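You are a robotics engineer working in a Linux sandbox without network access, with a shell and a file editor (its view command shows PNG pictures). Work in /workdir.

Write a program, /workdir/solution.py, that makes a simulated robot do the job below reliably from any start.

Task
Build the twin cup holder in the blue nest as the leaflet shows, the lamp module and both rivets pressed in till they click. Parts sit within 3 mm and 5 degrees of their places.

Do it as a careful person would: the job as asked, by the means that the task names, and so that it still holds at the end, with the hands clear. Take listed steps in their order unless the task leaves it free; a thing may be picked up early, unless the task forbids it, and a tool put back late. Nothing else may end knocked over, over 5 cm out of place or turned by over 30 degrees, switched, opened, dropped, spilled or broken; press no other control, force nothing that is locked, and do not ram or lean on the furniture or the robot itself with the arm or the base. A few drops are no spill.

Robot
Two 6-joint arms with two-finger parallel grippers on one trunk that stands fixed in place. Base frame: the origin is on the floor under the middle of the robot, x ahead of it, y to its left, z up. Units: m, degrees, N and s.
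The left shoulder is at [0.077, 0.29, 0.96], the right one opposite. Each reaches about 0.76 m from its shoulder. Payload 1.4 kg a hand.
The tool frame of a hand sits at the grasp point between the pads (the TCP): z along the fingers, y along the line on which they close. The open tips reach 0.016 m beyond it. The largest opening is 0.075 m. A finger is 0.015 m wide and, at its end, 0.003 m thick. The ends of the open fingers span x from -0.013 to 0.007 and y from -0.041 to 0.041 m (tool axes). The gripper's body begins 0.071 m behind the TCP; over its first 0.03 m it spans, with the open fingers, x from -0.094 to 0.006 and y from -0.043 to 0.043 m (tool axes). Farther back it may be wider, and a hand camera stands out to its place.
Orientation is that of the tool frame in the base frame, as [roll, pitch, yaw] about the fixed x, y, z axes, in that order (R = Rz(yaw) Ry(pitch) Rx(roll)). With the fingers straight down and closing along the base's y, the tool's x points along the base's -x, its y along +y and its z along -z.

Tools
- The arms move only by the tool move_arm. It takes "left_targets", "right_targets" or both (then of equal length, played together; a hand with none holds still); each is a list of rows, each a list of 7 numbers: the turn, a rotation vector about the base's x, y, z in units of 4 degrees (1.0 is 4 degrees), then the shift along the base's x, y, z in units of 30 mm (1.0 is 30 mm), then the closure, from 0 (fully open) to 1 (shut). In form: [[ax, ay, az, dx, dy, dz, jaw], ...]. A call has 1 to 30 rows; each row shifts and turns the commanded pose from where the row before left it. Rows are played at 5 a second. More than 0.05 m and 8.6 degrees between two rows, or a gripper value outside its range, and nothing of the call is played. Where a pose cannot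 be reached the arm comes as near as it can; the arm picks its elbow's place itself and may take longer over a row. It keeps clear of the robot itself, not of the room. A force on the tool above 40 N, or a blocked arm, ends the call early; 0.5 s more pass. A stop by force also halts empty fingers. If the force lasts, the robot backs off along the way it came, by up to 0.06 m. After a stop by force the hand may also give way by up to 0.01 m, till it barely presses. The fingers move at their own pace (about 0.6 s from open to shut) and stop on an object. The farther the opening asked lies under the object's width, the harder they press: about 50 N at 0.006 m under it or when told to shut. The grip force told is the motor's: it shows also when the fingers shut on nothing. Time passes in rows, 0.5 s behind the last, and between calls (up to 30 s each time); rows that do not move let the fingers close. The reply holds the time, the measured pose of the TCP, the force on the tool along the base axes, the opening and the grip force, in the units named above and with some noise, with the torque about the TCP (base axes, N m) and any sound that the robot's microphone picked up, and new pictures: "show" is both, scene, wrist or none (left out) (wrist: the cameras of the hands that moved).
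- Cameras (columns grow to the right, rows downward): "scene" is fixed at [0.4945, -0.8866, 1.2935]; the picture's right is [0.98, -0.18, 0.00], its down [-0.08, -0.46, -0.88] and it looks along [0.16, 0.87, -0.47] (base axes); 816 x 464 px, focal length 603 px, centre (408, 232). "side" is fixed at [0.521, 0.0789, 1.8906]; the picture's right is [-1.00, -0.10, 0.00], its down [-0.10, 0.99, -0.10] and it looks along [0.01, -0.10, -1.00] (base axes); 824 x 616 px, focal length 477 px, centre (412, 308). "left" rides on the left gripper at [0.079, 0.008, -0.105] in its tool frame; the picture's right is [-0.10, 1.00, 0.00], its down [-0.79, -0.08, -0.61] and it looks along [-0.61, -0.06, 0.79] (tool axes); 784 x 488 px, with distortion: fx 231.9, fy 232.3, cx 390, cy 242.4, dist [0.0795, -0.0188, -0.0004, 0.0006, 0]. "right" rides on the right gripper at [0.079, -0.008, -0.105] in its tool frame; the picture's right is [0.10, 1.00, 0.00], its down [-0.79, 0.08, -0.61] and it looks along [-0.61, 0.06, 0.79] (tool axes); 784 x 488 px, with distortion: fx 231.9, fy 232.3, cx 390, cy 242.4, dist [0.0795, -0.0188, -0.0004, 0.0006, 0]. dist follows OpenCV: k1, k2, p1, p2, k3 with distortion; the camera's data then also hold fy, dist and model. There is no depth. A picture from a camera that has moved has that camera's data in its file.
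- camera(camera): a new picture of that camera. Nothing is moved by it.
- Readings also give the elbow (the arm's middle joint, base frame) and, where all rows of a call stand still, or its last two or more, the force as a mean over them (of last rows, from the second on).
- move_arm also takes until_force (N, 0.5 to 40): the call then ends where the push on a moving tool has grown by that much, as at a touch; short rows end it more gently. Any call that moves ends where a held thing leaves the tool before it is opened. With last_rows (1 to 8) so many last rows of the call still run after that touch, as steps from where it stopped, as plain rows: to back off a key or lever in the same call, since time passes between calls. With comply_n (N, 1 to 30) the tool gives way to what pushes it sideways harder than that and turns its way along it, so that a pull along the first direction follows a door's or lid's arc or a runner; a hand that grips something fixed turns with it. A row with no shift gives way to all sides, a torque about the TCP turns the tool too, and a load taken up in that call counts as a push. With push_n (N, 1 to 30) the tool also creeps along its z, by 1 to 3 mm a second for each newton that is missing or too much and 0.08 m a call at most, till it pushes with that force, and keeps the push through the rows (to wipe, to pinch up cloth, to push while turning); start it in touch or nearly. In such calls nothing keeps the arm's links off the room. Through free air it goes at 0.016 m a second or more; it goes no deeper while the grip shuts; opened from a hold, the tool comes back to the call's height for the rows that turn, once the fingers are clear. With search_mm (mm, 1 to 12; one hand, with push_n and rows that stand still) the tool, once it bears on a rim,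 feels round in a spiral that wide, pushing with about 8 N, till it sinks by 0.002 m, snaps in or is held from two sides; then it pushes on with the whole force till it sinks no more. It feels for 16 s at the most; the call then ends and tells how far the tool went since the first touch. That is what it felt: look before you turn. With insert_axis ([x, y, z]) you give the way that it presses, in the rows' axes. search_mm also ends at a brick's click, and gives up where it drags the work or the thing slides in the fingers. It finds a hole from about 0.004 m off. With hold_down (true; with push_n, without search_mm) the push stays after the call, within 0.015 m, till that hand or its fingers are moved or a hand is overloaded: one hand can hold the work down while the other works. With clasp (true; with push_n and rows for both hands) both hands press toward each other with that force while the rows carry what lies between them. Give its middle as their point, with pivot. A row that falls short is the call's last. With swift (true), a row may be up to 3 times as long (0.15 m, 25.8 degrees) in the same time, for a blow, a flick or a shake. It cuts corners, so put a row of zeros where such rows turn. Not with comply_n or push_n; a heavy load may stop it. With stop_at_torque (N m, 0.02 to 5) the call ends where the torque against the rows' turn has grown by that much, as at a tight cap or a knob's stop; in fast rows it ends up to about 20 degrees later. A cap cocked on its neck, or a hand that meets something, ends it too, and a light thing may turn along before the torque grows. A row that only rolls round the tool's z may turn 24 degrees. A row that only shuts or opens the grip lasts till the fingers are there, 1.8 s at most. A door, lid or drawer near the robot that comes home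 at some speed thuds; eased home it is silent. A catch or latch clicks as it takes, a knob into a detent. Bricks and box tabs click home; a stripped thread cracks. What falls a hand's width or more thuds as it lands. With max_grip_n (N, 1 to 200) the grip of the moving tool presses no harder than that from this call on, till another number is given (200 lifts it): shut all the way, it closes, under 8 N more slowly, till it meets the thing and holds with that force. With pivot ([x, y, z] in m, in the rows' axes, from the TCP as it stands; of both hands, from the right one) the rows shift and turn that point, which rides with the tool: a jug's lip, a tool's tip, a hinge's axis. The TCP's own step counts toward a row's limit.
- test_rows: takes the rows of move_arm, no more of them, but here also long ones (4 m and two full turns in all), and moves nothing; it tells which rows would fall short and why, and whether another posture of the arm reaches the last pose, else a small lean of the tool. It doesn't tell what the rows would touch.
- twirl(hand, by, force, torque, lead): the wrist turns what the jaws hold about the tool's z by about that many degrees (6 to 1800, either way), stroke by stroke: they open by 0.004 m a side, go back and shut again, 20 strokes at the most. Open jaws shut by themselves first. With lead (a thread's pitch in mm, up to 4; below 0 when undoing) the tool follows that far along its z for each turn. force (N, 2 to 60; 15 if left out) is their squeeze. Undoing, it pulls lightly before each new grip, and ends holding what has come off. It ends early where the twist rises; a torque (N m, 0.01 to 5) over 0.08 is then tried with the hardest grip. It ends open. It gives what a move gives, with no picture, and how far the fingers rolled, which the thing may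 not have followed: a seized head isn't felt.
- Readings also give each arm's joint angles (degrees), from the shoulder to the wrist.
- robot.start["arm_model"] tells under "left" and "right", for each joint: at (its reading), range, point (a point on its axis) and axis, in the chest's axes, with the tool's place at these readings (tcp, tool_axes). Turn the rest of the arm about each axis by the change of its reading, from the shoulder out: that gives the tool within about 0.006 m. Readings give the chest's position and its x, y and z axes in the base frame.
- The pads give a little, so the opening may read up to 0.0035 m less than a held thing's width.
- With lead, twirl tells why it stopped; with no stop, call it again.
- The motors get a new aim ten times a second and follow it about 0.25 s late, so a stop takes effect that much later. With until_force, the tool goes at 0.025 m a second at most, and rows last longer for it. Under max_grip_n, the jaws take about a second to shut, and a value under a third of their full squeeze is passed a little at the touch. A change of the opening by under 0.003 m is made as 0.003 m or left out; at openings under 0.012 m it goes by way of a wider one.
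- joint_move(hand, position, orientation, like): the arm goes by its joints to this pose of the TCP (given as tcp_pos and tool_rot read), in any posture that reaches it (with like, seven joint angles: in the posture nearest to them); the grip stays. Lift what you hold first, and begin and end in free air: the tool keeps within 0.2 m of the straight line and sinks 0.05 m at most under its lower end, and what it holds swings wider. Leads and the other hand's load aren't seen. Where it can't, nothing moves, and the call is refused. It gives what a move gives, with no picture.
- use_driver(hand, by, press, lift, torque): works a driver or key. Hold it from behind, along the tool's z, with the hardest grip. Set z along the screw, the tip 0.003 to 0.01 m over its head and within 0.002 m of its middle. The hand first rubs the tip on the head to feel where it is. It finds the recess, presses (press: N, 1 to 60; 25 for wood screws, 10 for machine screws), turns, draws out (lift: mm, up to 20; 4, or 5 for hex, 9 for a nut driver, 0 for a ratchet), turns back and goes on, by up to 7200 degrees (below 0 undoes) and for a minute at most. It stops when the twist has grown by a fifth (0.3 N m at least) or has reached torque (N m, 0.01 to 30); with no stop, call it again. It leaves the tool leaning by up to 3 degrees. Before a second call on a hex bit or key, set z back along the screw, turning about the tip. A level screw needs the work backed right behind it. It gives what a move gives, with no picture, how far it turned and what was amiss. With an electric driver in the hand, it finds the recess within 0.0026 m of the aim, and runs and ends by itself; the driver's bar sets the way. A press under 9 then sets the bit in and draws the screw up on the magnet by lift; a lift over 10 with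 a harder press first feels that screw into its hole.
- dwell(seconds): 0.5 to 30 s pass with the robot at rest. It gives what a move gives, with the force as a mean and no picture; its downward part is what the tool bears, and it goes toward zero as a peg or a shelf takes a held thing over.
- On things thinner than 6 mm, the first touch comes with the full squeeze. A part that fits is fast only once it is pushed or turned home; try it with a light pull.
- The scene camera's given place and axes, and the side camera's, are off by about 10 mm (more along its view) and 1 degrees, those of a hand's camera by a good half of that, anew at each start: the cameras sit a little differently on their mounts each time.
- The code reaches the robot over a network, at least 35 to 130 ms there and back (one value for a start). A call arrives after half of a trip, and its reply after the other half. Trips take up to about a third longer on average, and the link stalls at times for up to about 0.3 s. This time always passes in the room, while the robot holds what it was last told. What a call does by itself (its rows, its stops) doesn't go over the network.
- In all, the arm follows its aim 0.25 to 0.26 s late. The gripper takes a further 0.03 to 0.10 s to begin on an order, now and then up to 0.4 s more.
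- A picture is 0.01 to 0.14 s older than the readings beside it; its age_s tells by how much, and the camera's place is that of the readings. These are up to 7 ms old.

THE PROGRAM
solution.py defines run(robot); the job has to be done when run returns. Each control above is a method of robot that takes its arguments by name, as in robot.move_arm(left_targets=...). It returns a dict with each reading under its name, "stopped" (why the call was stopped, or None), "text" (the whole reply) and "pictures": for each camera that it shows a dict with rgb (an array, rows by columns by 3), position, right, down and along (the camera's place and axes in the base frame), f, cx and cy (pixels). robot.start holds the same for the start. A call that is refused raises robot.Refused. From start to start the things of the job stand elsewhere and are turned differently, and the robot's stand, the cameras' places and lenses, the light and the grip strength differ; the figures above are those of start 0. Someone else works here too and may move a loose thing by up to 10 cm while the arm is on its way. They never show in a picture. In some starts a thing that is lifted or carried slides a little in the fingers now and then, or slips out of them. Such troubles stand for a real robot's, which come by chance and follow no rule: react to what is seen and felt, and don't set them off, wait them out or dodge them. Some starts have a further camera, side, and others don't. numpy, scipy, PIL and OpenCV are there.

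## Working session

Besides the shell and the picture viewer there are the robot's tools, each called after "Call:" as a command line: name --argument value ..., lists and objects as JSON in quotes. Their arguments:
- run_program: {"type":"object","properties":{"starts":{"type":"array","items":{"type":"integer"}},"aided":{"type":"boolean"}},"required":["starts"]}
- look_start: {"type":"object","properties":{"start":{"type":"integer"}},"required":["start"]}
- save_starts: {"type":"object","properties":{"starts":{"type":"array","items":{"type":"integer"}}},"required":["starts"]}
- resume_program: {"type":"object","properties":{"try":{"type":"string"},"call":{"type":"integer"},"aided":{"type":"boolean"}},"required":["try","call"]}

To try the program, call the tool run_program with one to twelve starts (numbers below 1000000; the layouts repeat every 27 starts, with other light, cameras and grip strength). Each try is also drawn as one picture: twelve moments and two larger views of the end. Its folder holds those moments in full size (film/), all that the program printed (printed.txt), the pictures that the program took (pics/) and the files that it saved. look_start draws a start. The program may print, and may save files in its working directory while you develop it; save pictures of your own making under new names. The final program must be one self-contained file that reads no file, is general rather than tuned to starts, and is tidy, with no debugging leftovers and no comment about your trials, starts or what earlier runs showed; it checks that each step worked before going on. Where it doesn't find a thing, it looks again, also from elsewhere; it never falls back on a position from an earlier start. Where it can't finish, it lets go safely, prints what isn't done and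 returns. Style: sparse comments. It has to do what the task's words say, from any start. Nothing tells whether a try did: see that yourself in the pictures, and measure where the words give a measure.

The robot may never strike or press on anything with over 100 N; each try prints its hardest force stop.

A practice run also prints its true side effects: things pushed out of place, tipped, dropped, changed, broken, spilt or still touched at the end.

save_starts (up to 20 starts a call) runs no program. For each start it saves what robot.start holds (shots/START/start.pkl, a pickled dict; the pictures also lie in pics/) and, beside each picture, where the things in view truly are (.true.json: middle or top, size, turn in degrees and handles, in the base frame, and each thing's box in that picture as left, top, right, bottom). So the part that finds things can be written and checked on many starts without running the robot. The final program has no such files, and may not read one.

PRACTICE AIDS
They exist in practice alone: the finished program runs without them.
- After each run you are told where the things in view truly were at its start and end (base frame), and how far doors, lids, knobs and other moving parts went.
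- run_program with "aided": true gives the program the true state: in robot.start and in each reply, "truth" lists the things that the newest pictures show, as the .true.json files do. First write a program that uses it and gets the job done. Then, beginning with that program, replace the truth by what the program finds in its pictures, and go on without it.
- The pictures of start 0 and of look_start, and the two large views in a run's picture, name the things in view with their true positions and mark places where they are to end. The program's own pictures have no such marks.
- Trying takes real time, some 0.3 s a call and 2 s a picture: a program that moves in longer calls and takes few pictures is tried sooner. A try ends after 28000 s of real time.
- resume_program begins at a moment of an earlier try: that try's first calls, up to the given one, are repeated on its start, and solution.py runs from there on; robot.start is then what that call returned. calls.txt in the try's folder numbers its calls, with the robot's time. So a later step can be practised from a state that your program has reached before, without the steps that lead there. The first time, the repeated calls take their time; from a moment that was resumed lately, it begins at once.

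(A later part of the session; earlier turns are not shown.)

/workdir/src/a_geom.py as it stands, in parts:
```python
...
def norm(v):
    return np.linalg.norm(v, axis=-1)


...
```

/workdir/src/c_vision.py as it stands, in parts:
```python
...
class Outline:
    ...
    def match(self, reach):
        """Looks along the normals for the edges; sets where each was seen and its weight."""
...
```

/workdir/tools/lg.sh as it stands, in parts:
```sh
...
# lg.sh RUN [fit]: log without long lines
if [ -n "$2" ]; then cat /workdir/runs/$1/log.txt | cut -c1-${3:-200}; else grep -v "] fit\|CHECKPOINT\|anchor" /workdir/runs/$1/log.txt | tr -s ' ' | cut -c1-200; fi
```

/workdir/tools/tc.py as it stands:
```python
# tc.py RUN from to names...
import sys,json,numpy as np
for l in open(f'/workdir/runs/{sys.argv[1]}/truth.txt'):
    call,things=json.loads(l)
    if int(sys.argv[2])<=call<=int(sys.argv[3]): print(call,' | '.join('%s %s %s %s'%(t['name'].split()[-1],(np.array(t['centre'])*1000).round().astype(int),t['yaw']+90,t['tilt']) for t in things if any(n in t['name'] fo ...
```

Call:
run_program --starts '[15,16,17,18,19,20,21,22,23,24]' --aided true

```text
start 15: the program ran to its end; ended at 659 s after 256 calls; force stops 0; side effects: none; picture: runs/023_start15/film.png
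truly, at the start (base frame, m): assembly nest middle [0.563, -0.006, 0.749], turned -94.0 degrees; holder housing middle [0.575, 0.288, 0.798], turned -92.0 degrees; trim plate middle [0.593, -0.288, 0.773], turned -88.0 degrees; well mat middle [0.445, 0.38, 0.774], turned -92.0 degrees; light ring middle [0.441, 0.269, 0.773], turned -92.0 degrees; centring finger middle [0.353, 0.386, 0.774], turned -92.0 degrees; centring finger middle [0.351, 0.331, 0.774], turned -92.0 degrees; centring finger middle [0.349, 0.277, 0.774], turned -92.0 degrees; well mat middle [0.456, -0.206, 0.774], turned -88.0 degrees; light ring middle [0.46, -0.317, 0.773], turned -88.0 degrees; centring finger middle [0.363, -0.206, 0.774], turned -88.0 degrees; centring finger middle [0.365, -0.261, 0.774], turned -88.0 degrees; centring finger middle [0.367, -0.316, 0.774], turned -88.0 degrees; push rivet middle [0.437, 0.183, 0.758], turned -92.0 degrees; push rivet middle [0.463, -0.403, 0.758], turned -88.0 degrees; lamp module middle [0.376, -0.381, 0.761], turned -88.0 degrees
truly, at the end (base frame, m): assembly nest middle [0.552, -0.009, 0.749], turned -96.0 degrees; holder housing middle [0.552, -0.009, 0.784], turned -95.0 degrees; trim plate middle [0.552, -0.01, 0.82], turned -95.0 degrees; well mat middle [0.555, 0.046, 0.764], turned -93.0 degrees; light ring middle [0.556, 0.045, 0.81], turned -61.0 degrees; centring finger middle [0.591, 0.022, 0.794], turned -125.0 degrees; centring finger middle [0.518, 0.029, 0.794], turned 115.0 degrees; centring finger middle [0.56, 0.088, 0.794], turned -5.0 degrees; well mat middle [0.545, -0.065, 0.764], turned -97.0 degrees; light ring middle [0.547, -0.064, 0.81], turned -4.0 degrees; centring finger middle [0.585, -0.047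, 0.794], turned -65.0 degrees; centring finger middle [0.512, -0.041, 0.794], turned 55.0 degrees; centring finger middle [0.543, -0.107, 0.794], turned 175.0 degrees; push rivet middle [0.59, -0.013, 0.821], turned -126.0 degrees; push rivet middle [0.514, -0.006, 0.821], turned -95.0 degrees; lamp module middle [0.552, -0.009, 0.805], turned -95.0 degrees

start 16: the program ran to its end; ended at 553 s after 218 calls; force stops 0; side effects: none; picture: runs/023_start16/film.png
truly, at the start (base frame, m): assembly nest middle [0.647, -0.014, 0.749], turned -82.0 degrees; holder housing middle [0.675, 0.269, 0.798], turned -94.0 degrees; trim plate middle [0.707, -0.298, 0.773], turned -91.0 degrees; well mat middle [0.548, 0.365, 0.774], turned -94.0 degrees; light ring middle [0.54, 0.254, 0.773], turned -94.0 degrees; centring finger middle [0.456, 0.374, 0.774], turned -94.0 degrees; centring finger middle [0.452, 0.319, 0.774], turned -94.0 degrees; centring finger middle [0.448, 0.264, 0.774], turned -94.0 degrees; well mat middle [0.574, -0.208, 0.774], turned -91.0 degrees; light ring middle [0.572, -0.319, 0.773], turned -91.0 degrees; centring finger middle [0.482, -0.203, 0.774], turned -91.0 degrees; centring finger middle [0.481, -0.258, 0.774], turned -91.0 degrees; centring finger middle [0.48, -0.313, 0.774], turned -91.0 degrees; push rivet middle [0.534, 0.168, 0.758], turned -94.0 degrees; push rivet middle [0.571, -0.405, 0.758], turned -91.0 degrees; lamp module middle [0.485, -0.379, 0.761], turned -91.0 degrees
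truly, at the end (base frame, m): assembly nest middle [0.457, -0.009, 0.749], turned -89.0 degrees; holder housing middle [0.457, -0.009, 0.784], turned -89.0 degrees; trim plate middle [0.699, -0.296, 0.773], turned -90.0 degrees; well mat middle [0.454, 0.047, 0.764], turned -88.0 degrees; light ring middle [0.456, 0.046, 0.81], turned -59.0 degrees; centring finger middle [0.493, 0.026, 0.794], turned -119.0 degrees; centring finger middle [0.419, 0.025, 0.794], turned 121.0 degrees; centring finger middle [0.454, 0.089, 0.794], turned 1.0 degrees; well mat middle [0.457, -0.065, 0.764], turned -88.0 degrees; light ring middle [0.459, -0.065, 0.81], turned -119.0 degrees; centring finger middle [0.494, -0.044, 0.794], turned -59.0 degrees; centring finger middle [0.42, -0.045, 0.794], turned 61.0 degrees; centring finger middle [0.459, -0.107, 0.794], turned -179.0 degrees; push rivet middle [0.534, 0.168, 0.758], turned -94.0 degrees; push rivet middle [0.571, -0.405, 0.758], turned -91.0 degrees; lamp module middle [0.457, -0.009, 0.805], turned -88.0 degrees
GIVEUP GiveUp('a plate was not found again') 12

start 17: the program ran to its end; ended at 678 s after 266 calls; force stops 2, the hardest at 40 N; side effects: none; picture: runs/023_start17/film.png
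truly, at the start (base frame, m): assembly nest middle [0.59, -0.01, 0.749], turned -90.0 degrees; holder housing middle [0.636, 0.266, 0.798], turned -91.0 degrees; trim plate middle [0.637, -0.301, 0.773], turned -94.0 degrees; well mat middle [0.504, 0.355, 0.774], turned -91.0 degrees; light ring middle [0.502, 0.244, 0.773], turned -91.0 degrees; centring finger middle [0.412, 0.36, 0.774], turned -91.0 degrees; centring finger middle [0.411, 0.305, 0.774], turned -91.0 degrees; centring finger middle [0.41, 0.25, 0.774], turned -91.0 degrees; well mat middle [0.509, -0.206, 0.774], turned -94.0 degrees; light ring middle [0.501, -0.316, 0.773], turned -94.0 degrees; centring finger middle [0.417, -0.196, 0.774], turned -94.0 degrees; centring finger middle [0.413, -0.251, 0.774], turned -94.0 degrees; centring finger middle [0.41, -0.306, 0.774], turned -94.0 degrees; push rivet middle [0.5, 0.158, 0.758], turned -91.0 degrees; push rivet middle [0.495, -0.402, 0.758], turned -94.0 degrees; lamp module middle [0.411, -0.371, 0.761], turned -94.0 degrees
truly, at the end (base frame, m): assembly nest middle [0.565, -0.005, 0.749], turned -91.0 degrees; holder housing middle [0.566, -0.005, 0.784], turned -91.0 degrees; trim plate middle [0.566, -0.004, 0.82], turned -91.0 degrees; well mat middle [0.566, 0.051, 0.764], turned -91.0 degrees; light ring middle [0.567, 0.051, 0.81], turned -60.0 degrees; centring finger middle [0.603, 0.03, 0.794], turned -121.0 degrees; centring finger middle [0.53, 0.03, 0.794], turned 119.0 degrees; centring finger middle [0.567, 0.094, 0.794], turned -1.0 degrees; well mat middle [0.564, -0.06, 0.764], turned -91.0 degrees; light ring middle [0.566, -0.06, 0.81], turned -2.0 degrees; centring finger middle [0.603, -0.04, 0.794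], turned -61.0 degrees; centring finger middle [0.529, -0.039, 0.794], turned 59.0 degrees; centring finger middle [0.565, -0.103, 0.794], turned 179.0 degrees; push rivet middle [0.604, -0.005, 0.821], turned -121.0 degrees; push rivet middle [0.528, -0.004, 0.821], turned -90.0 degrees; lamp module middle [0.566, -0.005, 0.805], turned -90.0 degrees

start 18: the program ran to its end; ended at 581 s after 234 calls; force stops 0; side effects: none; picture: runs/023_start18/film.png
truly, at the start (base frame, m): assembly nest middle [0.613, -0.013, 0.749], turned -79.0 degrees; holder housing middle [0.63, 0.284, 0.798], turned -87.0 degrees; trim plate middle [0.639, -0.298, 0.773], turned -86.0 degrees; well mat middle [0.491, 0.362, 0.774], turned -87.0 degrees; light ring middle [0.498, 0.251, 0.773], turned -87.0 degrees; centring finger middle [0.399, 0.36, 0.774], turned -87.0 degrees; centring finger middle [0.402, 0.305, 0.774], turned -87.0 degrees; centring finger middle [0.405, 0.25, 0.774], turned -87.0 degrees; well mat middle [0.499, -0.22, 0.774], turned -86.0 degrees; light ring middle [0.507, -0.331, 0.773], turned -86.0 degrees; centring finger middle [0.407, -0.224, 0.774], turned -86.0 degrees; centring finger middle [0.411, -0.279, 0.774], turned -86.0 degrees; centring finger middle [0.415, -0.333, 0.774], turned -86.0 degrees; push rivet middle [0.503, 0.166, 0.758], turned -87.0 degrees; push rivet middle [0.513, -0.417, 0.758], turned -86.0 degrees; lamp module middle [0.425, -0.398, 0.761], turned -86.0 degrees
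truly, at the end (base frame, m): assembly nest middle [0.59, -0.013, 0.749], turned -80.0 degrees; holder housing middle [0.59, -0.013, 0.784], turned -80.0 degrees; trim plate middle [0.591, -0.013, 0.82], turned -80.0 degrees; well mat middle [0.579, 0.041, 0.764], turned -79.0 degrees; light ring middle [0.581, 0.041, 0.81], turned -50.0 degrees; centring finger middle [0.621, 0.028, 0.794], turned -110.0 degrees; centring finger middle [0.548, 0.014, 0.794], turned 130.0 degrees; centring finger middle [0.573, 0.083, 0.794], turned 10.0 degrees; well mat middle [0.599, -0.069, 0.764], turned -80.0 degrees; light ring middle [0.601, -0.067, 0.81], turned -49.0 degrees; centring finger middle [0.633, -0.041, 0.794], turned -50.0 degrees; centring finger middle [0.561, -0.053, 0.794], turned 70.0 degrees; centring finger middle [0.608, -0.109, 0.794], turned -170.0 degrees; push rivet middle [0.628, -0.006, 0.821], turned -110.0 degrees; push rivet middle [0.553, -0.02, 0.821], turned -80.0 degrees; lamp module middle [0.59, -0.013, 0.805], turned -80.0 degrees

start 19: the program ran to its end; ended at 633 s after 249 calls; force stops 0; side effects: none; picture: runs/023_start19/film.png
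truly, at the start (base frame, m): assembly nest middle [0.59, -0.06, 0.749], turned -90.0 degrees; holder housing middle [0.626, 0.217, 0.798], turned -92.0 degrees; trim plate middle [0.644, -0.338, 0.773], turned -91.0 degrees; well mat middle [0.496, 0.308, 0.774], turned -92.0 degrees; light ring middle [0.492, 0.197, 0.773], turned -92.0 degrees; centring finger middle [0.404, 0.314, 0.774], turned -92.0 degrees; centring finger middle [0.402, 0.259, 0.774], turned -92.0 degrees; centring finger middle [0.4, 0.204, 0.774], turned -92.0 degrees; well mat middle [0.511, -0.249, 0.774], turned -91.0 degrees; light ring middle [0.51, -0.36, 0.773], turned -91.0 degrees; centring finger middle [0.419, -0.245, 0.774], turned -91.0 degrees; centring finger middle [0.418, -0.3, 0.774], turned -91.0 degrees; centring finger middle [0.418, -0.355, 0.774], turned -91.0 degrees; push rivet middle [0.489, 0.111, 0.758], turned -92.0 degrees; push rivet middle [0.509, -0.446, 0.758], turned -91.0 degrees; lamp module middle [0.423, -0.42, 0.761], turned -91.0 degrees
truly, at the end (base frame, m): assembly nest middle [0.572, -0.054, 0.749], turned -91.0 degrees; holder housing middle [0.572, -0.054, 0.784], turned -91.0 degrees; trim plate middle [0.573, -0.054, 0.82], turned -91.0 degrees; well mat middle [0.572, 0.001, 0.764], turned -91.0 degrees; light ring middle [0.574, 0.002, 0.81], turned -60.0 degrees; centring finger middle [0.609, -0.02, 0.794], turned -120.0 degrees; centring finger middle [0.536, -0.019, 0.794], turned 119.0 degrees; centring finger middle [0.574, 0.045, 0.794], turned -1.0 degrees; well mat middle [0.571, -0.109, 0.764], turned -91.0 degrees; light ring middle [0.573, -0.109, 0.81], turned -60.0 degrees; centring finger middle [0.609, -0.089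, 0.794], turned -61.0 degrees; centring finger middle [0.536, -0.088, 0.794], turned 60.0 degrees; centring finger middle [0.572, -0.152, 0.794], turned 179.0 degrees; push rivet middle [0.61, -0.054, 0.821], turned -136.0 degrees; push rivet middle [0.534, -0.054, 0.821], turned -90.0 degrees; lamp module middle [0.573, -0.054, 0.805], turned -90.0 degrees

start 20: the program ran to its end; ended at 552 s after 206 calls; force stops 0; side effects: none; picture: runs/023_start20/film.png
truly, at the start (base frame, m): assembly nest middle [0.59, -0.06, 0.749], turned -90.0 degrees; holder housing middle [0.64, 0.217, 0.798], turned -89.0 degrees; trim plate middle [0.648, -0.337, 0.773], turned -87.0 degrees; well mat middle [0.504, 0.302, 0.774], turned -89.0 degrees; light ring middle [0.506, 0.191, 0.773], turned -89.0 degrees; centring finger middle [0.412, 0.303, 0.774], turned -89.0 degrees; centring finger middle [0.413, 0.248, 0.774], turned -89.0 degrees; centring finger middle [0.414, 0.193, 0.774], turned -89.0 degrees; well mat middle [0.51, -0.257, 0.774], turned -87.0 degrees; light ring middle [0.516, -0.368, 0.773], turned -87.0 degrees; centring finger middle [0.418, -0.259, 0.774], turned -87.0 degrees; centring finger middle [0.421, -0.314, 0.774], turned -87.0 degrees; centring finger middle [0.424, -0.369, 0.774], turned -87.0 degrees; push rivet middle [0.508, 0.105, 0.758], turned -89.0 degrees; push rivet middle [0.52, -0.454, 0.758], turned -87.0 degrees; lamp module middle [0.433, -0.434, 0.761], turned -87.0 degrees
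truly, at the end (base frame, m): assembly nest middle [0.418, -0.068, 0.749], turned -89.0 degrees; holder housing middle [0.418, -0.067, 0.784], turned -89.0 degrees; trim plate middle [0.601, -0.247, 0.773], turned -85.0 degrees; well mat middle [0.417, -0.012, 0.764], turned -90.0 degrees; light ring middle [0.417, -0.011, 0.81], turned -59.0 degrees; centring finger middle [0.454, -0.032, 0.794], turned -118.0 degrees; centring finger middle [0.381, -0.033, 0.794], turned 121.0 degrees; centring finger middle [0.417, 0.031, 0.794], turned 1.0 degrees; well mat middle [0.418, -0.123, 0.764], turned -89.0 degrees; light ring middle [0.418, -0.123, 0.81], turned -60.0 degrees; centring finger middle [0.455, -0.101, 0.794], turned -59.0 degrees; centring finger middle [0.382, -0.102, 0.794], turned 61.0 degrees; centring finger middle [0.419, -0.166, 0.794], turned -179.0 degrees; push rivet middle [0.508, 0.105, 0.758], turned -89.0 degrees; push rivet middle [0.52, -0.454, 0.758], turned -87.0 degrees; lamp module middle [0.417, -0.067, 0.805], turned -89.0 degrees
GIVEUP GiveUp('a plate was not found again') 12

start 21: the program ran to its end; ended at 840 s after 300 calls; force stops 0; side effects: ch housing on the floor; ch trim on the floor; ch mat0 on the floor; ch ring0 on the floor; ch finger00 on the floor; ch finger01 on the floor; picture: runs/023_start21/film.png
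truly, at the start (base frame, m): assembly nest middle [0.625, 0.0, 0.749], turned -96.0 degrees; holder housing middle [0.634, 0.31, 0.798], turned -91.0 degrees; trim plate middle [0.636, -0.305, 0.773], turned -94.0 degrees; well mat middle [0.502, 0.399, 0.774], turned -91.0 degrees; light ring middle [0.5, 0.288, 0.773], turned -91.0 degrees; centring finger middle [0.409, 0.404, 0.774], turned -91.0 degrees; centring finger middle [0.408, 0.349, 0.774], turned -91.0 degrees; centring finger middle [0.407, 0.294, 0.774], turned -91.0 degrees; well mat middle [0.509, -0.209, 0.774], turned -94.0 degrees; light ring middle [0.501, -0.32, 0.773], turned -94.0 degrees; centring finger middle [0.417, -0.2, 0.774], turned -94.0 degrees; centring finger middle [0.413, -0.255, 0.774], turned -94.0 degrees; centring finger middle [0.409, -0.31, 0.774], turned -94.0 degrees; push rivet middle [0.498, 0.202, 0.758], turned -91.0 degrees; push rivet middle [0.495, -0.406, 0.758], turned -94.0 degrees; lamp module middle [0.411, -0.375, 0.761], turned -94.0 degrees
truly, at the end (base frame, m): assembly nest middle [0.438, 0.03, 0.749], turned -93.0 degrees; holder housing middle [0.454, -0.03, 0.05], turned -14.0 degrees; trim plate middle [0.455, -0.03, 0.014], turned -15.0 degrees; well mat middle [0.402, -0.017, 0.019], turned 36.0 degrees; light ring middle [0.403, -0.017, 0.021], turned -50.0 degrees; centring finger middle [0.411, -0.057, 0.039], turned 16.0 degrees; centring finger middle [0.43, 0.014, 0.039], turned 136.0 degrees; centring finger middle [0.359, -0.005, 0.037], turned -104.0 degrees; well mat middle [0.509, -0.043, 0.044], turned -17.0 degrees; light ring middle [0.506, -0.044, 0.025], turned -95.0 degrees; centring finger middle [0.478, -0.075,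 0.041], turned -44.0 degrees; centring finger middle [0.497, -0.003, 0.041], turned -164.0 degrees; centring finger middle [0.549, -0.055, 0.043], turned 76.0 degrees; push rivet middle [0.446, -0.068, 0.014], turned 31.0 degrees; push rivet middle [0.465, 0.006, 0.014], turned -60.0 degrees; lamp module middle [0.455, -0.03, 0.029], turned -14.0 degrees
GIVEUP GiveUp('the nest was not found again') 15

start 22: the program ran to its end; ended at 515 s after 207 calls; force stops 0; side effects: none; picture: runs/023_start22/film.png
truly, at the start (base frame, m): assembly nest middle [0.641, 0.09, 0.749], turned -87.0 degrees; holder housing middle [0.685, 0.375, 0.798], turned -93.0 degrees; trim plate middle [0.677, -0.225, 0.773], turned -96.0 degrees; well mat middle [0.556, 0.469, 0.774], turned -93.0 degrees; light ring middle [0.55, 0.358, 0.773], turned -93.0 degrees; centring finger middle [0.464, 0.476, 0.774], turned -93.0 degrees; centring finger middle [0.461, 0.421, 0.774], turned -93.0 degrees; centring finger middle [0.458, 0.366, 0.774], turned -93.0 degrees; well mat middle [0.554, -0.124, 0.774], turned -96.0 degrees; light ring middle [0.542, -0.234, 0.773], turned -96.0 degrees; centring finger middle [0.462, -0.111, 0.774], turned -96.0 degrees; centring finger middle [0.456, -0.166, 0.774], turned -96.0 degrees; centring finger middle [0.45, -0.22, 0.774], turned -96.0 degrees; push rivet middle [0.546, 0.272, 0.758], turned -93.0 degrees; push rivet middle [0.532, -0.32, 0.758], turned -96.0 degrees; lamp module middle [0.449, -0.285, 0.761], turned -96.0 degrees
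truly, at the end (base frame, m): assembly nest middle [0.457, 0.101, 0.749], turned -89.0 degrees; holder housing middle [0.457, 0.101, 0.784], turned -90.0 degrees; trim plate middle [0.677, -0.225, 0.773], turned -96.0 degrees; well mat middle [0.456, 0.156, 0.764], turned -89.0 degrees; light ring middle [0.55, 0.358, 0.773], turned -93.0 degrees; centring finger middle [0.494, 0.135, 0.794], turned -120.0 degrees; centring finger middle [0.42, 0.135, 0.794], turned 120.0 degrees; centring finger middle [0.457, 0.199, 0.794], turned 1.0 degrees; well mat middle [0.458, 0.045, 0.764], turned -90.0 degrees; light ring middle [0.542, -0.234, 0.773], turned -96.0 degrees; centring finger middle [0.494, 0.067, 0.794], turned -60.0 degrees; centring finger middle [0.421, 0.066, 0.794], turned 60.0 degrees; centring finger middle [0.458, 0.002, 0.794], turned -180.0 degrees; push rivet middle [0.546, 0.272, 0.758], turned -93.0 degrees; push rivet middle [0.532, -0.32, 0.758], turned -96.0 degrees; lamp module middle [0.449, -0.286, 0.761], turned -96.0 degrees
GIVEUP GiveUp('a finger could not be fitted') 8

start 23: the program ran to its end; ended at 737 s after 296 calls; force stops 1, the hardest at 40 N; side effects: none; picture: runs/023_start23/film.png
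truly, at the start (base frame, m): assembly nest middle [0.655, 0.082, 0.749], turned -91.0 degrees; holder housing middle [0.678, 0.388, 0.798], turned -88.0 degrees; trim plate middle [0.685, -0.201, 0.773], turned -88.0 degrees; well mat middle [0.541, 0.47, 0.774], turned -88.0 degrees; light ring middle [0.545, 0.359, 0.773], turned -88.0 degrees; centring finger middle [0.449, 0.47, 0.774], turned -88.0 degrees; centring finger middle [0.451, 0.415, 0.774], turned -88.0 degrees; centring finger middle [0.453, 0.36, 0.774], turned -88.0 degrees; well mat middle [0.548, -0.119, 0.774], turned -88.0 degrees; light ring middle [0.552, -0.23, 0.773], turned -88.0 degrees; centring finger middle [0.455, -0.119, 0.774], turned -88.0 degrees; centring finger middle [0.457, -0.174, 0.774], turned -88.0 degrees; centring finger middle [0.459, -0.229, 0.774], turned -88.0 degrees; push rivet middle [0.549, 0.273, 0.758], turned -88.0 degrees; push rivet middle [0.555, -0.316, 0.758], turned -88.0 degrees; lamp module middle [0.468, -0.294, 0.761], turned -88.0 degrees
truly, at the end (base frame, m): assembly nest middle [0.654, 0.079, 0.749], turned -89.0 degrees; holder housing middle [0.654, 0.079, 0.784], turned -89.0 degrees; trim plate middle [0.655, 0.079, 0.82], turned -89.0 degrees; well mat middle [0.652, 0.135, 0.764], turned -89.0 degrees; light ring middle [0.653, 0.133, 0.81], turned -71.0 degrees; centring finger middle [0.69, 0.114, 0.794], turned -118.0 degrees; centring finger middle [0.617, 0.113, 0.794], turned 121.0 degrees; centring finger middle [0.652, 0.177, 0.794], turned 1.0 degrees; well mat middle [0.655, 0.022, 0.764], turned -91.0 degrees; light ring middle [0.655, 0.025, 0.81], turned 3.0 degrees; centring finger middle [0.692, 0.046, 0.794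], turned -59.0 degrees; centring finger middle [0.618, 0.044, 0.794], turned 61.0 degrees; centring finger middle [0.656, -0.019, 0.794], turned -179.0 degrees; push rivet middle [0.692, 0.08, 0.821], turned -119.0 degrees; push rivet middle [0.617, 0.078, 0.821], turned -47.0 degrees; lamp module middle [0.654, 0.079, 0.805], turned -88.0 degrees

start 24: the program ran to its end; ended at 704 s after 282 calls; force stops 1, the hardest at 40 N; side effects: none; picture: runs/023_start24/film.png
truly, at the start (base frame, m): assembly nest middle [0.644, 0.092, 0.749], turned -93.0 degrees; holder housing middle [0.692, 0.374, 0.798], turned -91.0 degrees; trim plate middle [0.684, -0.211, 0.773], turned -94.0 degrees; well mat middle [0.56, 0.464, 0.774], turned -91.0 degrees; light ring middle [0.558, 0.353, 0.773], turned -91.0 degrees; centring finger middle [0.468, 0.469, 0.774], turned -91.0 degrees; centring finger middle [0.467, 0.414, 0.774], turned -91.0 degrees; centring finger middle [0.465, 0.359, 0.774], turned -91.0 degrees; well mat middle [0.557, -0.114, 0.774], turned -94.0 degrees; light ring middle [0.549, -0.225, 0.773], turned -94.0 degrees; centring finger middle [0.466, -0.104, 0.774], turned -94.0 degrees; centring finger middle [0.461, -0.159, 0.774], turned -94.0 degrees; centring finger middle [0.457, -0.214, 0.774], turned -94.0 degrees; push rivet middle [0.556, 0.267, 0.758], turned -91.0 degrees; push rivet middle [0.542, -0.311, 0.758], turned -94.0 degrees; lamp module middle [0.458, -0.279, 0.761], turned -94.0 degrees
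truly, at the end (base frame, m): assembly nest middle [0.63, 0.085, 0.749], turned -95.0 degrees; holder housing middle [0.629, 0.085, 0.784], turned -95.0 degrees; trim plate middle [0.63, 0.085, 0.82], turned -95.0 degrees; well mat middle [0.633, 0.14, 0.764], turned -94.0 degrees; light ring middle [0.634, 0.138, 0.81], turned -93.0 degrees; centring finger middle [0.669, 0.116, 0.794], turned -123.0 degrees; centring finger middle [0.596, 0.122, 0.794], turned 115.0 degrees; centring finger middle [0.638, 0.182, 0.794], turned -5.0 degrees; well mat middle [0.625, 0.028, 0.764], turned -96.0 degrees; light ring middle [0.625, 0.031, 0.81], turned -4.0 degrees; centring finger middle [0.59, 0.054, 0.794], turned 55.0 degrees; centring finger middle [0.663, 0.048, 0.794], turned -65.0 degrees; centring finger middle [0.621, -0.013, 0.794], turned 175.0 degrees; push rivet middle [0.667, 0.082, 0.821], turned -125.0 degrees; push rivet middle [0.591, 0.088, 0.821], turned -37.0 degrees; lamp module middle [0.629, 0.085, 0.805], turned -95.0 degrees
```

```bash
cd /workdir && cat > tools/sm.py <<'E'
# sm.py 'glob': anomalies per run
import re,glob,sys,numpy as np
for d in sorted(glob.glob('/workdir/runs/'+sys.argv[1])):
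    out=[];name='nest';cur=None;tries=0
    for l in open(d+'/log.txt'):
        m=re.match(r'\[(\d+) (\d+)s\] (.*)',l)
        if not m: continue
        c,t=m[1],m[3]
        k=re.match(r'INSTALL (\w+) (\w+)',t)
        if k: name=k[1]+k[2][0].upper();tries=0;flag=False
        if t.startswith('LOST') or t.startswith('BLOCKED') or t.startswith('GIVEUP') or t.startswith('NOTE'): out.append(f'{c}:{name}:{t[:50]}')
        if t.startswith('STOPPED'): out.append(f'{c}:{name}:STOP('+t[32:62]+')')
        if t.startswith('TEXT') and 'snap' not in t and 'stopped in' not in t: out.append(f'{c}:{name}:'+t[7:70])
        if t.startswith('seen'):
            tries+=1
            if tries>1: out.append(f'{c}:{name}:try{tries}')
        k=re.search(r'place miss.*grip \[(.*?)\](?: ERR \[(.*?)\])?',t)
        if k and not flag:
            g=np.array(k[1].split(),float);e=np.array((k[2] or '0 0 0 0').split(),float)
            if np.hypot(g[0],g[2])>2.5 or abs(g[4])>4 or np.linalg.norm(e[:3])>2.6: out.append(f'{c}:{name}:grip({g[0]:.1f},{g[2]:.1f},{g[4]:.0f}°)err{e}');flag=True
    print(d.split('/')[-1],' '.join(out[:int(sys.argv[2]) if len(sys.argv)>2 else 12]))
E
python3 tools/sm.py '023*' 9
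```

```text
023_start15 
023_start16 199:plateR:STOP( hand): the held thing left th) 199:plateR:BLOCKED 204:plateR:grip(0.3,0.4,1°)err[ 241.3 -287.4  -57.2    0. ] 209:plateR:LOST plate 218:plateR:GIVEUP GiveUp('a plate was not found again')
023_start17 29:housingL:STOP(and): the held thing left the ) 29:housingL:BLOCKED 34:housingL:grip(10.2,10.7,0°)err[0.1 0.8 0.7 0. ] 46:matL:grip(0.1,0.7,-0°)err[-3.  -0.3  0.7  1. ] 54:matR:LOST mat 80:fingerL:grip(0.3,0.6,-1°)err[-2.9  0.   1.5  1. ] 104:fingerL:grip(-0.3,-0.1,-1°)err[-2.7  1.6 -0.1  1. ] 117:fingerR:grip(-0.2,0.1,0°)err[ 3.1  0.8 -0.2  0. ] 162:lampR:STOP(hand): the force on the tool p)
023_start18 211:rivetR:grip(-0.2,0.1,-1°)err[-1.3 -0.6  2.3  0. ]
023_start19 43:matL:grip(-0.5,1.0,-0°)err[-1.8 -0.6  2.1  1. ] 99:fingerL:grip(-0.3,-0.1,-2°)err[-2.4  1.1  1.3  1. ] 226:rivetR:grip(-0.4,0.6,-1°)err[-3.   0.1  2.   1. ]
023_start20 186:plateR:STOP( hand): the held thing left th) 186:plateR:BLOCKED 191:plateR:grip(-0.0,0.3,0°)err[ 182.3 -180.7  -57.7    0. ] 197:plateR:LOST plate 206:plateR:GIVEUP GiveUp('a plate was not found again')
023_start21 10:nest:STOP(hand): the arm was blocked (ha) 24:nest:STOP(hand): the held thing left the) 77:matL:grip(0.2,-0.7,0°)err[-2.9 -0.1  0.1  0. ] 91:matR:grip(0.3,-0.6,0°)err[ 5.1 -0.3  0.7  0. ] 105:fingerL:grip(-0.0,-0.1,0°)err[-5.2 -0.1  1.1  0. ] 117:fingerL:grip(0.0,-0.5,0°)err[-2.  -2.7  0.2  1. ] 128:fingerL:grip(-0.1,-0.1,-0°)err[-2.4  1.8  0.6  1. ] 143:fingerR:grip(0.0,0.3,1°)err[ 6.9  0.1 -0.3  1. ] 155:fingerR:grip(0.1,-0.3,1°)err[ 2.8 -1.7 -0.5  0. ]
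023_start22 155:fingerR:try2 161:fingerR:try3 163:fingerR:LOST finger 168:fingerR:LOST finger 173:fingerR:LOST finger 182:fingerR:LOST finger 187:fingerR:LOST finger 193:fingerR:LOST finger 198:fingerR:LOST finger
023_start23 41:housingL:try2 238:rivetR:LOST rivet 253:rivetR:grip(-0.2,-0.0,-0°)err[-2.2 -2.1  0.2  0. ] 272:rivetR:STOP(and): the force on the tool pa)
023_start24 198:ringR:try2 233:rivetR:LOST rivet 258:rivetR:STOP(and): the force on the tool pa)
```

```bash
cd /workdir && cat > tools/l.sh <<'E'
#!/bin/sh
# l.sh RUN from to [width] [fit]
grep -v "CHECKPOINT\|anchor" /workdir/runs/$1/log.txt | awk -v a=$2 -v b=$3 -v f=$5 '{c=substr($1,2)+0} c>=a&&c<=b&&(f||$3!="fit")' | sed 's/np.float64//g; s/\([0-9]\.[0-9][0-9]\)[0-9]*/\1/g' | tr -s ' ' | cut -c1-${4:-150}
E
chmod +x tools/l.sh; tools/l.sh 023_start16 193 200 400 | grep -v TEXT; python3 tools/tc.py 023_start16 196 200 plate; grep -n "" runs/023_start16/calls.txt | sed -n '197,200p'; echo; tools/l.sh 023_start20 184 187 200 | grep -v TEXT; python3 tools/tc.py 023_start20 183 187 plate; sed -n '184,187p' runs/023_start20/calls.txt; echo; tools/l.sh 023_start17 26 36 200 | grep -v TEXT; python3 tools/tc.py 023_start17 27 35 housing;  sed -n '27,30p' runs/023_start17/calls.txt
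```

```text
[193 480s] RESULT ring [ 0.42 -0.09 0.44 0.04 0.08 -0.12] 319.26 0.96
[193 480s] INSTALL plate right 7.86 (0, 0, -1.5, 0, 33) 46.0 0.0 0.0
[195 486s] fetch miss 28.14 [ 0.16 1.23 -0.11 -0.43 0.38 0.54]
[196 489s] fetch miss 1.65 [ 0.16 1.03 0.35 -0.67 0.41 0.54]
[197 491s] at part [-1.7 0.4 0.11 -0.05 -0.05 0.04]
[198 492s] gap 32.5
[199 495s] STOPPED stopped in row 11 (right hand): the held thing left the tool; the commanded pose is now the measured one
[199 495s] BLOCKED
196 plate [ 707 -298  773] -1.0 0
197 plate [ 707 -298  773] -1.0 0
198 plate [ 707 -298  773] -1.0 0
199 plate [ 699 -296  773] 0.0 0
200 plate [ 699 -296  773] 0.0 0
197:197 490.7 s move_arm
198:198 491.9 s move_arm
199:199 494.6 s move_arm
200:200 496.2 s move_arm

[184 488s] at part [-1.38 -0.07 -0.82 0.02 -0.12 0.05]
[185 490s] gap 34.3
[186 493s] STOPPED stopped in row 15 (right hand): the held thing left the tool; the commanded pose is now the measured one
[186 493s] BLOCKED
183 plate [ 648 -337  773] 3.0 0
184 plate [ 648 -337  773] 3.0 0
185 plate [ 649 -338  773] 3.0 0
186 plate [ 601 -247  773] 5.0 0
187 plate [ 601 -247  773] 5.0 0
184 488.3 s move_arm
185 489.5 s move_arm
186 493.4 s move_arm
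187 495.0 s move_arm

[26 64s] at part [-0.66 0.11 -0.34 -0.04 -0.23 -0.08]
[27 66s] gap 37.0
[29 76s] STOPPED stopped in row 8 (left hand): the held thing left the tool; the commanded pose is now the measured one
[29 76s] BLOCKED
[34 90s] place miss 1.08 [-0.47 -0.59 -0.19 0.31 0.58 -0.08] [ 0.36 0.83 0.14 -0.21 0.76 0.5 ] grip [10.25 -0.86 10.71 -0.06 0.17 0.71] ERR [0.1 0.8 0.7 0. ]
[35 94s] place miss 0.85 [-0.6 0.18 -0.04 0.34 0.53 0.13] [ 0.27 0.8 0.15 -0.27 0.66 0.46] grip [17.78 -0.14 23.23 -0.32 0.74 0.62] ERR [0.3 1. 0.5 0. ]
[36 97s] plunged [-1.1 -1.36 -2.88 -0.01 0.26 0.21]
27 housing [635 266 799] -1.0 0
28 housing [442  -4 807] 0.0 2
29 housing [449  -9 784] 0.0 0
30 housing [449  -9 784] 0.0 0
31 housing [449  -9 784] 0.0 0
32 housing [449  -9 784] 0.0 0
33 housing [449  -9 784] 0.0 0
34 housing [449  -9 784] 0.0 0
35 housing [449  -8 784] 1.0 0
27 65.8 s move_arm
28 72.4 s move_arm
29 75.6 s move_arm
30 78.6 s move_arm
```

```bash
cd /workdir && tools/l.sh 023_start21 6 50 170 | grep -v "TEXT\|fetch miss"; python3 tools/tc.py 023_start21 9 30 nest | awk 'NR%2==0'
```

```text
[6 12s] nest left 5.37 (-5, 0, 9, 0, 25.5) 43.0 [440. 15.01 740. 0. 0. 0. ]
[10 28s] STOPPED stopped in row 13 (left hand): the arm was blocked (hand on something outside); the commanded pose is now the measured one
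[13 38s] nest at [730.39 -53.21 740. 0. 0. -17.68]
[13 38s] nest right 12.50 (-5, -112, 9, 0, 25.5) 52.0 [440. 15.01 740. 0. 0. 0. ]
[19 65s] at part [ 0.04 -0.39 -1.12 -0.09 0.12 0.01]
[20 66s] gap 26.5
[20 66s] slide [729.45 -60.27 740. 0. 0. -19.77] 11 [ 0.26 1.47 -0.08 -0.25 0.07 -1.27] [-0. -0.49 0.01 -0.68 0.01 0.88] [-4.3 -2.5 4. ]
[21 67s] slide [705.38 -51.59 740. 0. 0. -19.36] 11.40 [ 2.08 -1.13 1.18 5.3 -3.26 -3.29] [-2.09 -0.82 -2.13 -1.2 -1.05 1.53] [ 7. -0.9 -2. ]
[22 69s] slide [679.18 -44.43 740. 0. 0. -18.48] 11.69 [ 2.1 -0.84 0.92 5.37 -3.71 -2.64] [-2.24 -0.51 -2.28 -0.72 -1.05 0.92] [ 4.1 -2.4 -2.3]
[23 71s] slide [654.54 -36.54 740. 0. 0. -17.92] 12.01 [ 1.94 -0.82 1.45 4.83 -4.5 -3.15] [-3.23 -0.54 -3.11 -0.78 -1.2 0.98] [12.6 0.7 -4.1]
[24 72s] STOPPED stopped in row 4 (right hand): the held thing left the tool; the commanded pose is now the measured one
[28 81s] nest at [665.87 -55.21 740. 0. 0. -28.85]
[28 81s] nest right 10.26 (-5, -112, 9, 0, 25.5) 34.0 [440. 15.01 740. 0. 0. 0. ]
[33 102s] at part [-0.66 0.98 -1.79 -0.08 -0.24 0.12]
[34 104s] gap 25.49
[34 104s] slide [666.63 -57.52 740. 0. 0. -29.82] 11 [ 0.11 1.21 0.56 -1.03 -0.15 -0.45] [ 0. 0.02 -0. 0.03 -0. -0.02] [-4.4 -1.4 4.5]
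[35 106s] slide [638.36 -48.62 740. 0. 0. -27.44] 10.92 [ 2.35 -0.84 1.68 7.1 -4.88 -4.22] [-0.66 -0.53 -0.67 -0.92 0.36 0.63] [ 7.4 -3. -1.4]
[36 107s] slide [613.32 -41.61 740. 0. 0. -25.56] 11.03 [ 2.4 -0.7 1.55 7.14 -5.65 -4.68] [-0.69 -0.64 -1.1 -1.13 -0.12 0.77] [12.1 1.4 -2.9]
[37 109s] slide [588.66 -33.86 740. 0. 0. -23.57] 11.10 [ 2.37 -0.65 1.8 6.48 -6.08 -4.92] [-1.02 -0.64 -1.49 -1.13 -0. 0.78] [12.6 1.6 -1.2]
[38 110s] slide [565.85 -26.12 740. 0. 0. -21.49] 11.26 [ 2.43 -0.61 1.76 6.46 -6.54 -5.14] [-0.94 -0.75 -1.51 -1.34 -0.18 0.92] [13.6 2.6 -0.2]
[39 112s] slide [544.54 -18.12 740. 0. 0. -19.28] 11.48 [ 2.49 -0.62 1.97 6.1 -6.94 -5.42] [-1.11 -0.83 -1.73 -1.48 -0.15 1.02] [12.1 -0.1 -0.3]
[40 114s] slide [524.23 -10.63 740. 0. 0. -16.73] 11.76 [ 2.64 -0.62 2.03 6. -7.26 -5.48] [-1.04 -0.87 -1.6 -1.57 -0.11 1.07] [11.6 2.4 -0.4]
[41 116s] slide [504.2 -2.91 740. 0. 0. -13.93] 11.99 [ 2.62 -0.54 1.85 6.17 -7.76 -5.79] [-0.87 -0.95 -1.39 -1.72 -0.15 1.18] [9.5 0.3 0.3]
[42 117s] slide [483.96 4.36 740. 0. 0. -10.29] 12.21 [ 2.65 -0.36 1.8 6.25 -8.05 -5.61] [-1.15 -0.94 -1.8 -1.69 -0.16 1.16] [ 8.3 -1.1 1. ]
[43 119s] slide [464.11 11.19 740. 0. 0. -6. ] 12.47 [ 2.73 -0.27 1.77 6.73 -8.11 -5.58] [-1.07 -1.03 -1.67 -1.88 -0.14 1.29] [10.3 -0.4 0.1]
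[44 120s] slide [450.6 13.91 740. 0. 0. -4.84] 12.60 [ 2.51 -0.22 2.01 7.44 -7.21 -4.74] [-0.76 -0.83 -0.98 -1.48 0.16 1.02] [ 8.2 -1.3 0.3]
[45 122s] slide [449.06 13.7 740. 0. 0. -4.7 ] 12.60 [ 2.32 -0.03 1.96 8.07 -6.67 -4.82] [-0.74 -0.8 -0.88 -1.42 0.27 0.98] [ 8.4 -1.2 0.5]
[46 124s] slide [448.45 13.91 740. 0. 0. -4.66] 12.56 [ 2.38 -0.07 1.92 7.45 -7.1 -4.72] [-0.79 -0.76 -0.87 -1.35 0.37 0.93] [ 7.9 -1.8 0.5]
[47 125s] slide [447.96 14.17 740. 0. 0. -4.56] 12.48 [ 2.29 0.01 1.9 7.57 -6.9 -4.71] [-0.9 -0.76 -1.03 -1.35 0.37 0.93] [ 8.5 -0.8 0.1]
10 nest [709 -28 749] -15.0 0
12 nest [709 -28 749] -15.0 0
14 nest [709 -28 749] -15.0 0
16 nest [709 -28 749] -15.0 0
18 nest [709 -28 749] -15.0 0
20 nest [709 -28 749] -15.0 0
22 nest [672 -24 749] -22.0 0
24 nest [649 -20 749] -25.0 0
26 nest [649 -20 749] -25.0 0
28 nest [649 -20 749] -25.0 0
30 nest [649 -20 749] -25.0 0
```

```bash
cd /workdir && for d in runs/02[123]*; do echo -n "$(basename $d) "; grep " gap " $d/log.txt | awk '{printf "%.1f ", $4}'; echo; done; python3 tools/tc.py 023_start18 27 31 housing;  python3 tools/tc.py 023_start19 26 30 housing; tools/l.sh 023_start17 29 29 500
```

```text
021_start11 25.4 36.5 
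021_start3 
021_start4 25.2 36.3 12.0 
021_start5 25.5 35.5 12.3 12.3 9.0 9.0 18.7 8.8 9.0 18.7 17.0 2.5 2.7 32.5 14.5 14.5 
021_start6 25.4 35.5 12.2 12.2 8.8 8.8 18.7 8.8 8.8 18.7 16.9 2.0 2.3 32.6 14.6 14.6 
021_start7 25.6 25.6 
021_start8 25.4 36.9 
021_start9 25.2 36.7 12.0 12.0 8.9 8.9 18.7 8.9 8.9 18.7 17.0 2.4 2.4 32.6 14.4 14.4 
022_start11 25.4 36.0 12.1 12.1 8.8 8.8 18.7 
022_start12 25.6 37.2 12.2 12.2 18.8 8.9 18.6 26.0 
022_start13 25.6 36.5 12.2 12.2 9.0 9.0 18.6 9.0 9.0 18.9 26.2 18.6 
022_start14 25.3 36.5 12.2 12.2 9.0 9.0 18.6 26.2 26.2 
022_start3 25.2 36.4 12.2 12.2 8.8 8.8 18.8 
022_start4 25.3 35.8 12.0 12.0 9.0 9.0 18.8 18.6 
022_start7 25.4 38.5 12.1 12.2 8.8 8.8 18.7 8.8 8.8 18.7 16.9 3.1 3.1 32.4 14.4 14.4 
022_start8 25.1 37.5 36.3 12.1 12.1 9.0 9.0 18.9 9.0 8.7 
023_start15 25.5 37.6 12.1 12.1 9.0 8.8 18.9 8.8 8.8 18.9 17.2 2.7 2.9 32.8 14.6 14.6 
023_start16 25.2 36.8 12.2 12.2 9.0 9.0 18.6 8.7 9.0 18.6 16.8 2.3 2.3 32.5 
023_start17 25.3 37.0 12.2 12.2 9.0 9.0 18.7 9.0 9.0 18.9 17.0 2.4 2.6 32.6 14.4 14.6 
023_start18 25.2 36.0 12.1 12.1 8.9 8.9 18.7 8.9 8.9 18.7 17.2 2.4 2.6 32.5 14.4 14.4 
023_start19 25.2 37.8 12.3 12.3 8.8 8.8 18.5 8.8 9.1 18.5 16.8 2.4 2.4 32.9 14.3 14.3 
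023_start20 25.5 36.4 12.3 12.3 8.8 8.8 18.5 9.1 8.8 18.5 16.8 2.4 2.4 34.3 
023_start21 26.5 25.5 37.0 12.0 12.0 9.0 9.0 18.7 9.0 9.0 18.7 17.0 2.5 2.5 33.5 14.5 14.5 
023_start22 25.4 37.8 12.2 12.2 18.9 8.8 18.7 8.8 8.8 19.1 0.0 
023_start23 25.3 37.1 12.2 12.2 18.7 9.0 18.7 9.0 8.8 18.9 16.6 3.0 3.2 32.3 14.4 14.2 
023_start24 25.1 37.5 12.1 12.1 18.6 9.0 18.6 8.7 8.7 18.6 16.7 3.4 2.2 32.5 14.9 14.3 
27 housing [630 283 799] 4.0 0
28 housing [436 -24 811] 0.0 2
29 housing [436 -24 810] 0.0 2
30 housing [441 -28 798] 0.0 0
31 housing [441 -29 785] 0.0 0
26 housing [626 217 798] -2.0 0
27 housing [626 216 798] -2.0 0
28 housing [445 -51 808] -1.0 1
29 housing [453 -56 798] 0.0 0
30 housing [452 -59 800] 0.0 0
[29 76s] STOPPED stopped in row 8 (left hand): the held thing left the tool; the commanded pose is now the measured one
[29 76s] TEXT ['stopped in row 8 (left hand): the held thing left the tool; the commanded pose is now the measured one']
[29 76s] BLOCKED
```

```bash
cd /workdir && tools/l.sh 023_start22 139 164 175 | grep -v "fetch miss" | sed 's/\[ *0\.[0-9]* [-0-9. ]*\] grip/grip/'; python3 tools/tc.py 023_start22 146 163 finger | awk -F'|' '{print substr($1,1,4), $4,$5,$6}' | awk 'NR%3==0'
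```

```text
[143 363s] at part [-2.22 1.94 -0.9 0.03 -0.31 0.08]
[144 364s] gap 19.09
[146 374s] place miss 0.87 [ 0.34 -0.55 34.24 -0.21 -0.16 -0.22] grip [-0.62 -0.28 -0.19 0.15 -1.58 -0.23] ERR [-0.7 -1.2 0.5 4. ]
[147 376s] plunged [ 3.59 1.89 12.9 -0.1 -0.96 -0.06]
[148 380s] shaken [ 2.08 0.93 11.55 0.15 -0.35 0.08]
[149 381s] seen [ 1.32 1.38 11.09 0.09 -0.41 0.33] ERR [-0.4 -1.2 1.6 4. ]
[151 388s] place miss 1.77 [ 1.52 0.44 40.49 0.09 -0.18 0.07] grip [-0.53 -0.28 -0. 0.33 -1.61 -0.49] ERR [-0.3 -0.5 1.2 3. ]
[152 391s] place miss 1.03 [-0.77 -0.72 35.71 -0.02 0.12 -0.06] grip [-0.69 -0.26 -0.05 0.41 -1.92 -0.6 ] ERR [-1. -1.5 1. 4. ]
[153 393s] plunged [ 2.87 1.38 11.16 0.08 -0.78 -0.1 ]
[154 397s] shaken [ 1.13 0.78 8.39 0.08 -0.38 0.1 ]
[155 397s] seen [ 1.31 0.86 7.55 -0.05 -0.31 0.36] ERR [-0.6 -1.8 1.2 3. ]
[157 405s] place miss 2.22 [-0.36 -1.75 38.85 0.01 -0.23 0.11] grip [-0.65 -0.22 0.05 0.62 -1.96 -0.72] ERR [-0.8 -1.7 0.9 3. ]
[158 407s] place miss 0.43 [-1.08 0.1 38.84 -0.17 -0.21 -0.04] grip [-0.62 -0.21 0.05 0.71 -2.03 -0.74] ERR [-1.2 -1. 0.9 3. ]
[159 409s] plunged [ 2.01 1.14 9.21 0.11 -1.41 -0.08]
[160 413s] shaken [ 1.43 -1.29 5.67 0.11 -0.5 0.01]
[161 414s] seen [ 1.34 0.64 5.77 0.02 -0.46 0.12] ERR [-0.7 -1.6 1. 3. ]
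[163 419s] RESULT finger [ 0.75 0.06 4.83 0.38 -1.42 0.35] 64.29 0.33
[163 419s] LOST finger
148   finger [494  68 806] 31.0 4   finger [421  66 794] 151.0 0   finger [458   3 794] -89.0 0
151   finger [495  67 835] 30.0 3   finger [420  66 794] 151.0 0   finger [458   3 794] -89.0 0
154   finger [494  67 802] 30.0 3   finger [421  66 794] 150.0 0   finger [458   2 794] -90.0 0
157   finger [494  63 833] 30.0 3   finger [421  66 794] 150.0 0   finger [458   2 794] -90.0 0
160   finger [494  66 800] 30.0 3   finger [421  66 794] 150.0 0   finger [458   2 794] -90.0 0
163   finger [494  66 794] 30.0 0   finger [421  66 794] 150.0 0   finger [458   2 794] -90.0 0
```

```bash
cd /workdir && python3 tools/sm.py '023_start21' 30 | tr ' ' '\n' | grep -v "^[-0-9. ]*\]*$" | tail -6 | tr '\n' ' '; echo; tools/l.sh 023_start21 276 296 150 | grep -v TEXT; python3 tools/tc.py 023_start21 279 292 nest housing
```

```text
GiveUp('the nest was not found again') 
[276 765s] place miss 1.32 [-1.15 -0.18 19.03 -0.17 0.38 0.02] [ 0.36 0.16 -0.03 -0.14 0.57 0.46] grip [-0.05 0.2 -0.03 -0.1 -0.59 0.02] ERR [-0.4 -4.
[277 768s] place miss 0.84 [ 0.32 0.63 22.95 0.39 -0.44 0.03] [ 0.39 0.16 -0.04 -0.11 0.7 0.46] grip [-0.12 0.23 -0.02 -0.17 -1.08 0.04] ERR [-1.1 -3.
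[278 770s] plunged [ 2.1 0.29 6.96 -0.11 -0.67 -0.14]
[279 774s] shaken [ 1.51 -0.21 2.01 -0.22 -0.16 0.04]
[280 774s] seen [ 2.04 0.29 1.88 -0.2 -0.13 0. ] ERR [-1.6 -3.5 2.5 1. ]
[281 776s] press 7 [4. 3.4 7.6] [ 0.1 1.42 1.13 0.6 0.11 -0.11] [-1.38 -0.09 1.45 0.09 -0.13 -0.03]
[282 778s] press 13 [ 0.8 -0.2 11.6] [-0.02 3.29 2.05 0.69 0.03 -0.14] [-0.79 0.65 2.66 0.18 -0.03 -0.13]
[283 779s] press 18 [-5.4 -4. 12.9] [ 0.17 4.76 2.81 0.74 0.24 -0.15] [-0. -0.35 4.34 0.02 0.17 0.06]
[287 786s] RESULT rivet [ 1.93 0.13 -1.96 -0.02 -0.19 0.1 ] 29.32 0.77
[290 795s] fetch miss 83.72 [ 0.64 2.55 1.46 3.5 -3.66 1.3 ]
279 nest [438  30 749] -3.0 0 | housing [437  30 784] -3.0 0
280 nest [438  30 749] -3.0 0 | housing [437  30 784] -3.0 0
281 nest [438  30 749] -3.0 0 | housing [437  30 784] -3.0 0
282 nest [438  30 749] -3.0 0 | housing [437  30 784] -3.0 0
283 nest [438  30 749] -3.0 0 | housing [437  30 784] -3.0 0
284 nest [438  30 749] -3.0 0 | housing [437  30 784] -3.0 0
285 nest [438  30 749] -3.0 0 | housing [437  30 784] -3.0 0
286 nest [438  30 749] -3.0 0 | housing [437  30 784] -3.0 0
287 nest [438  30 749] -3.0 0 | housing [437  30 784] -3.0 0
288 nest [438  30 749] -3.0 0 | housing [437  30 784] -3.0 0
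289 nest [438  30 749] -3.0 0 | housing [437  30 784] -3.0 0
290 nest [438  30 749] -3.0 0 | housing [438  30 784] -3.0 0
291 nest [438  30 749] -3.0 0 | housing [414  30 803] -3.0 35
292 nest [438  30 749] -3.0 0 | housing [383  37 809] -21.0 52
```

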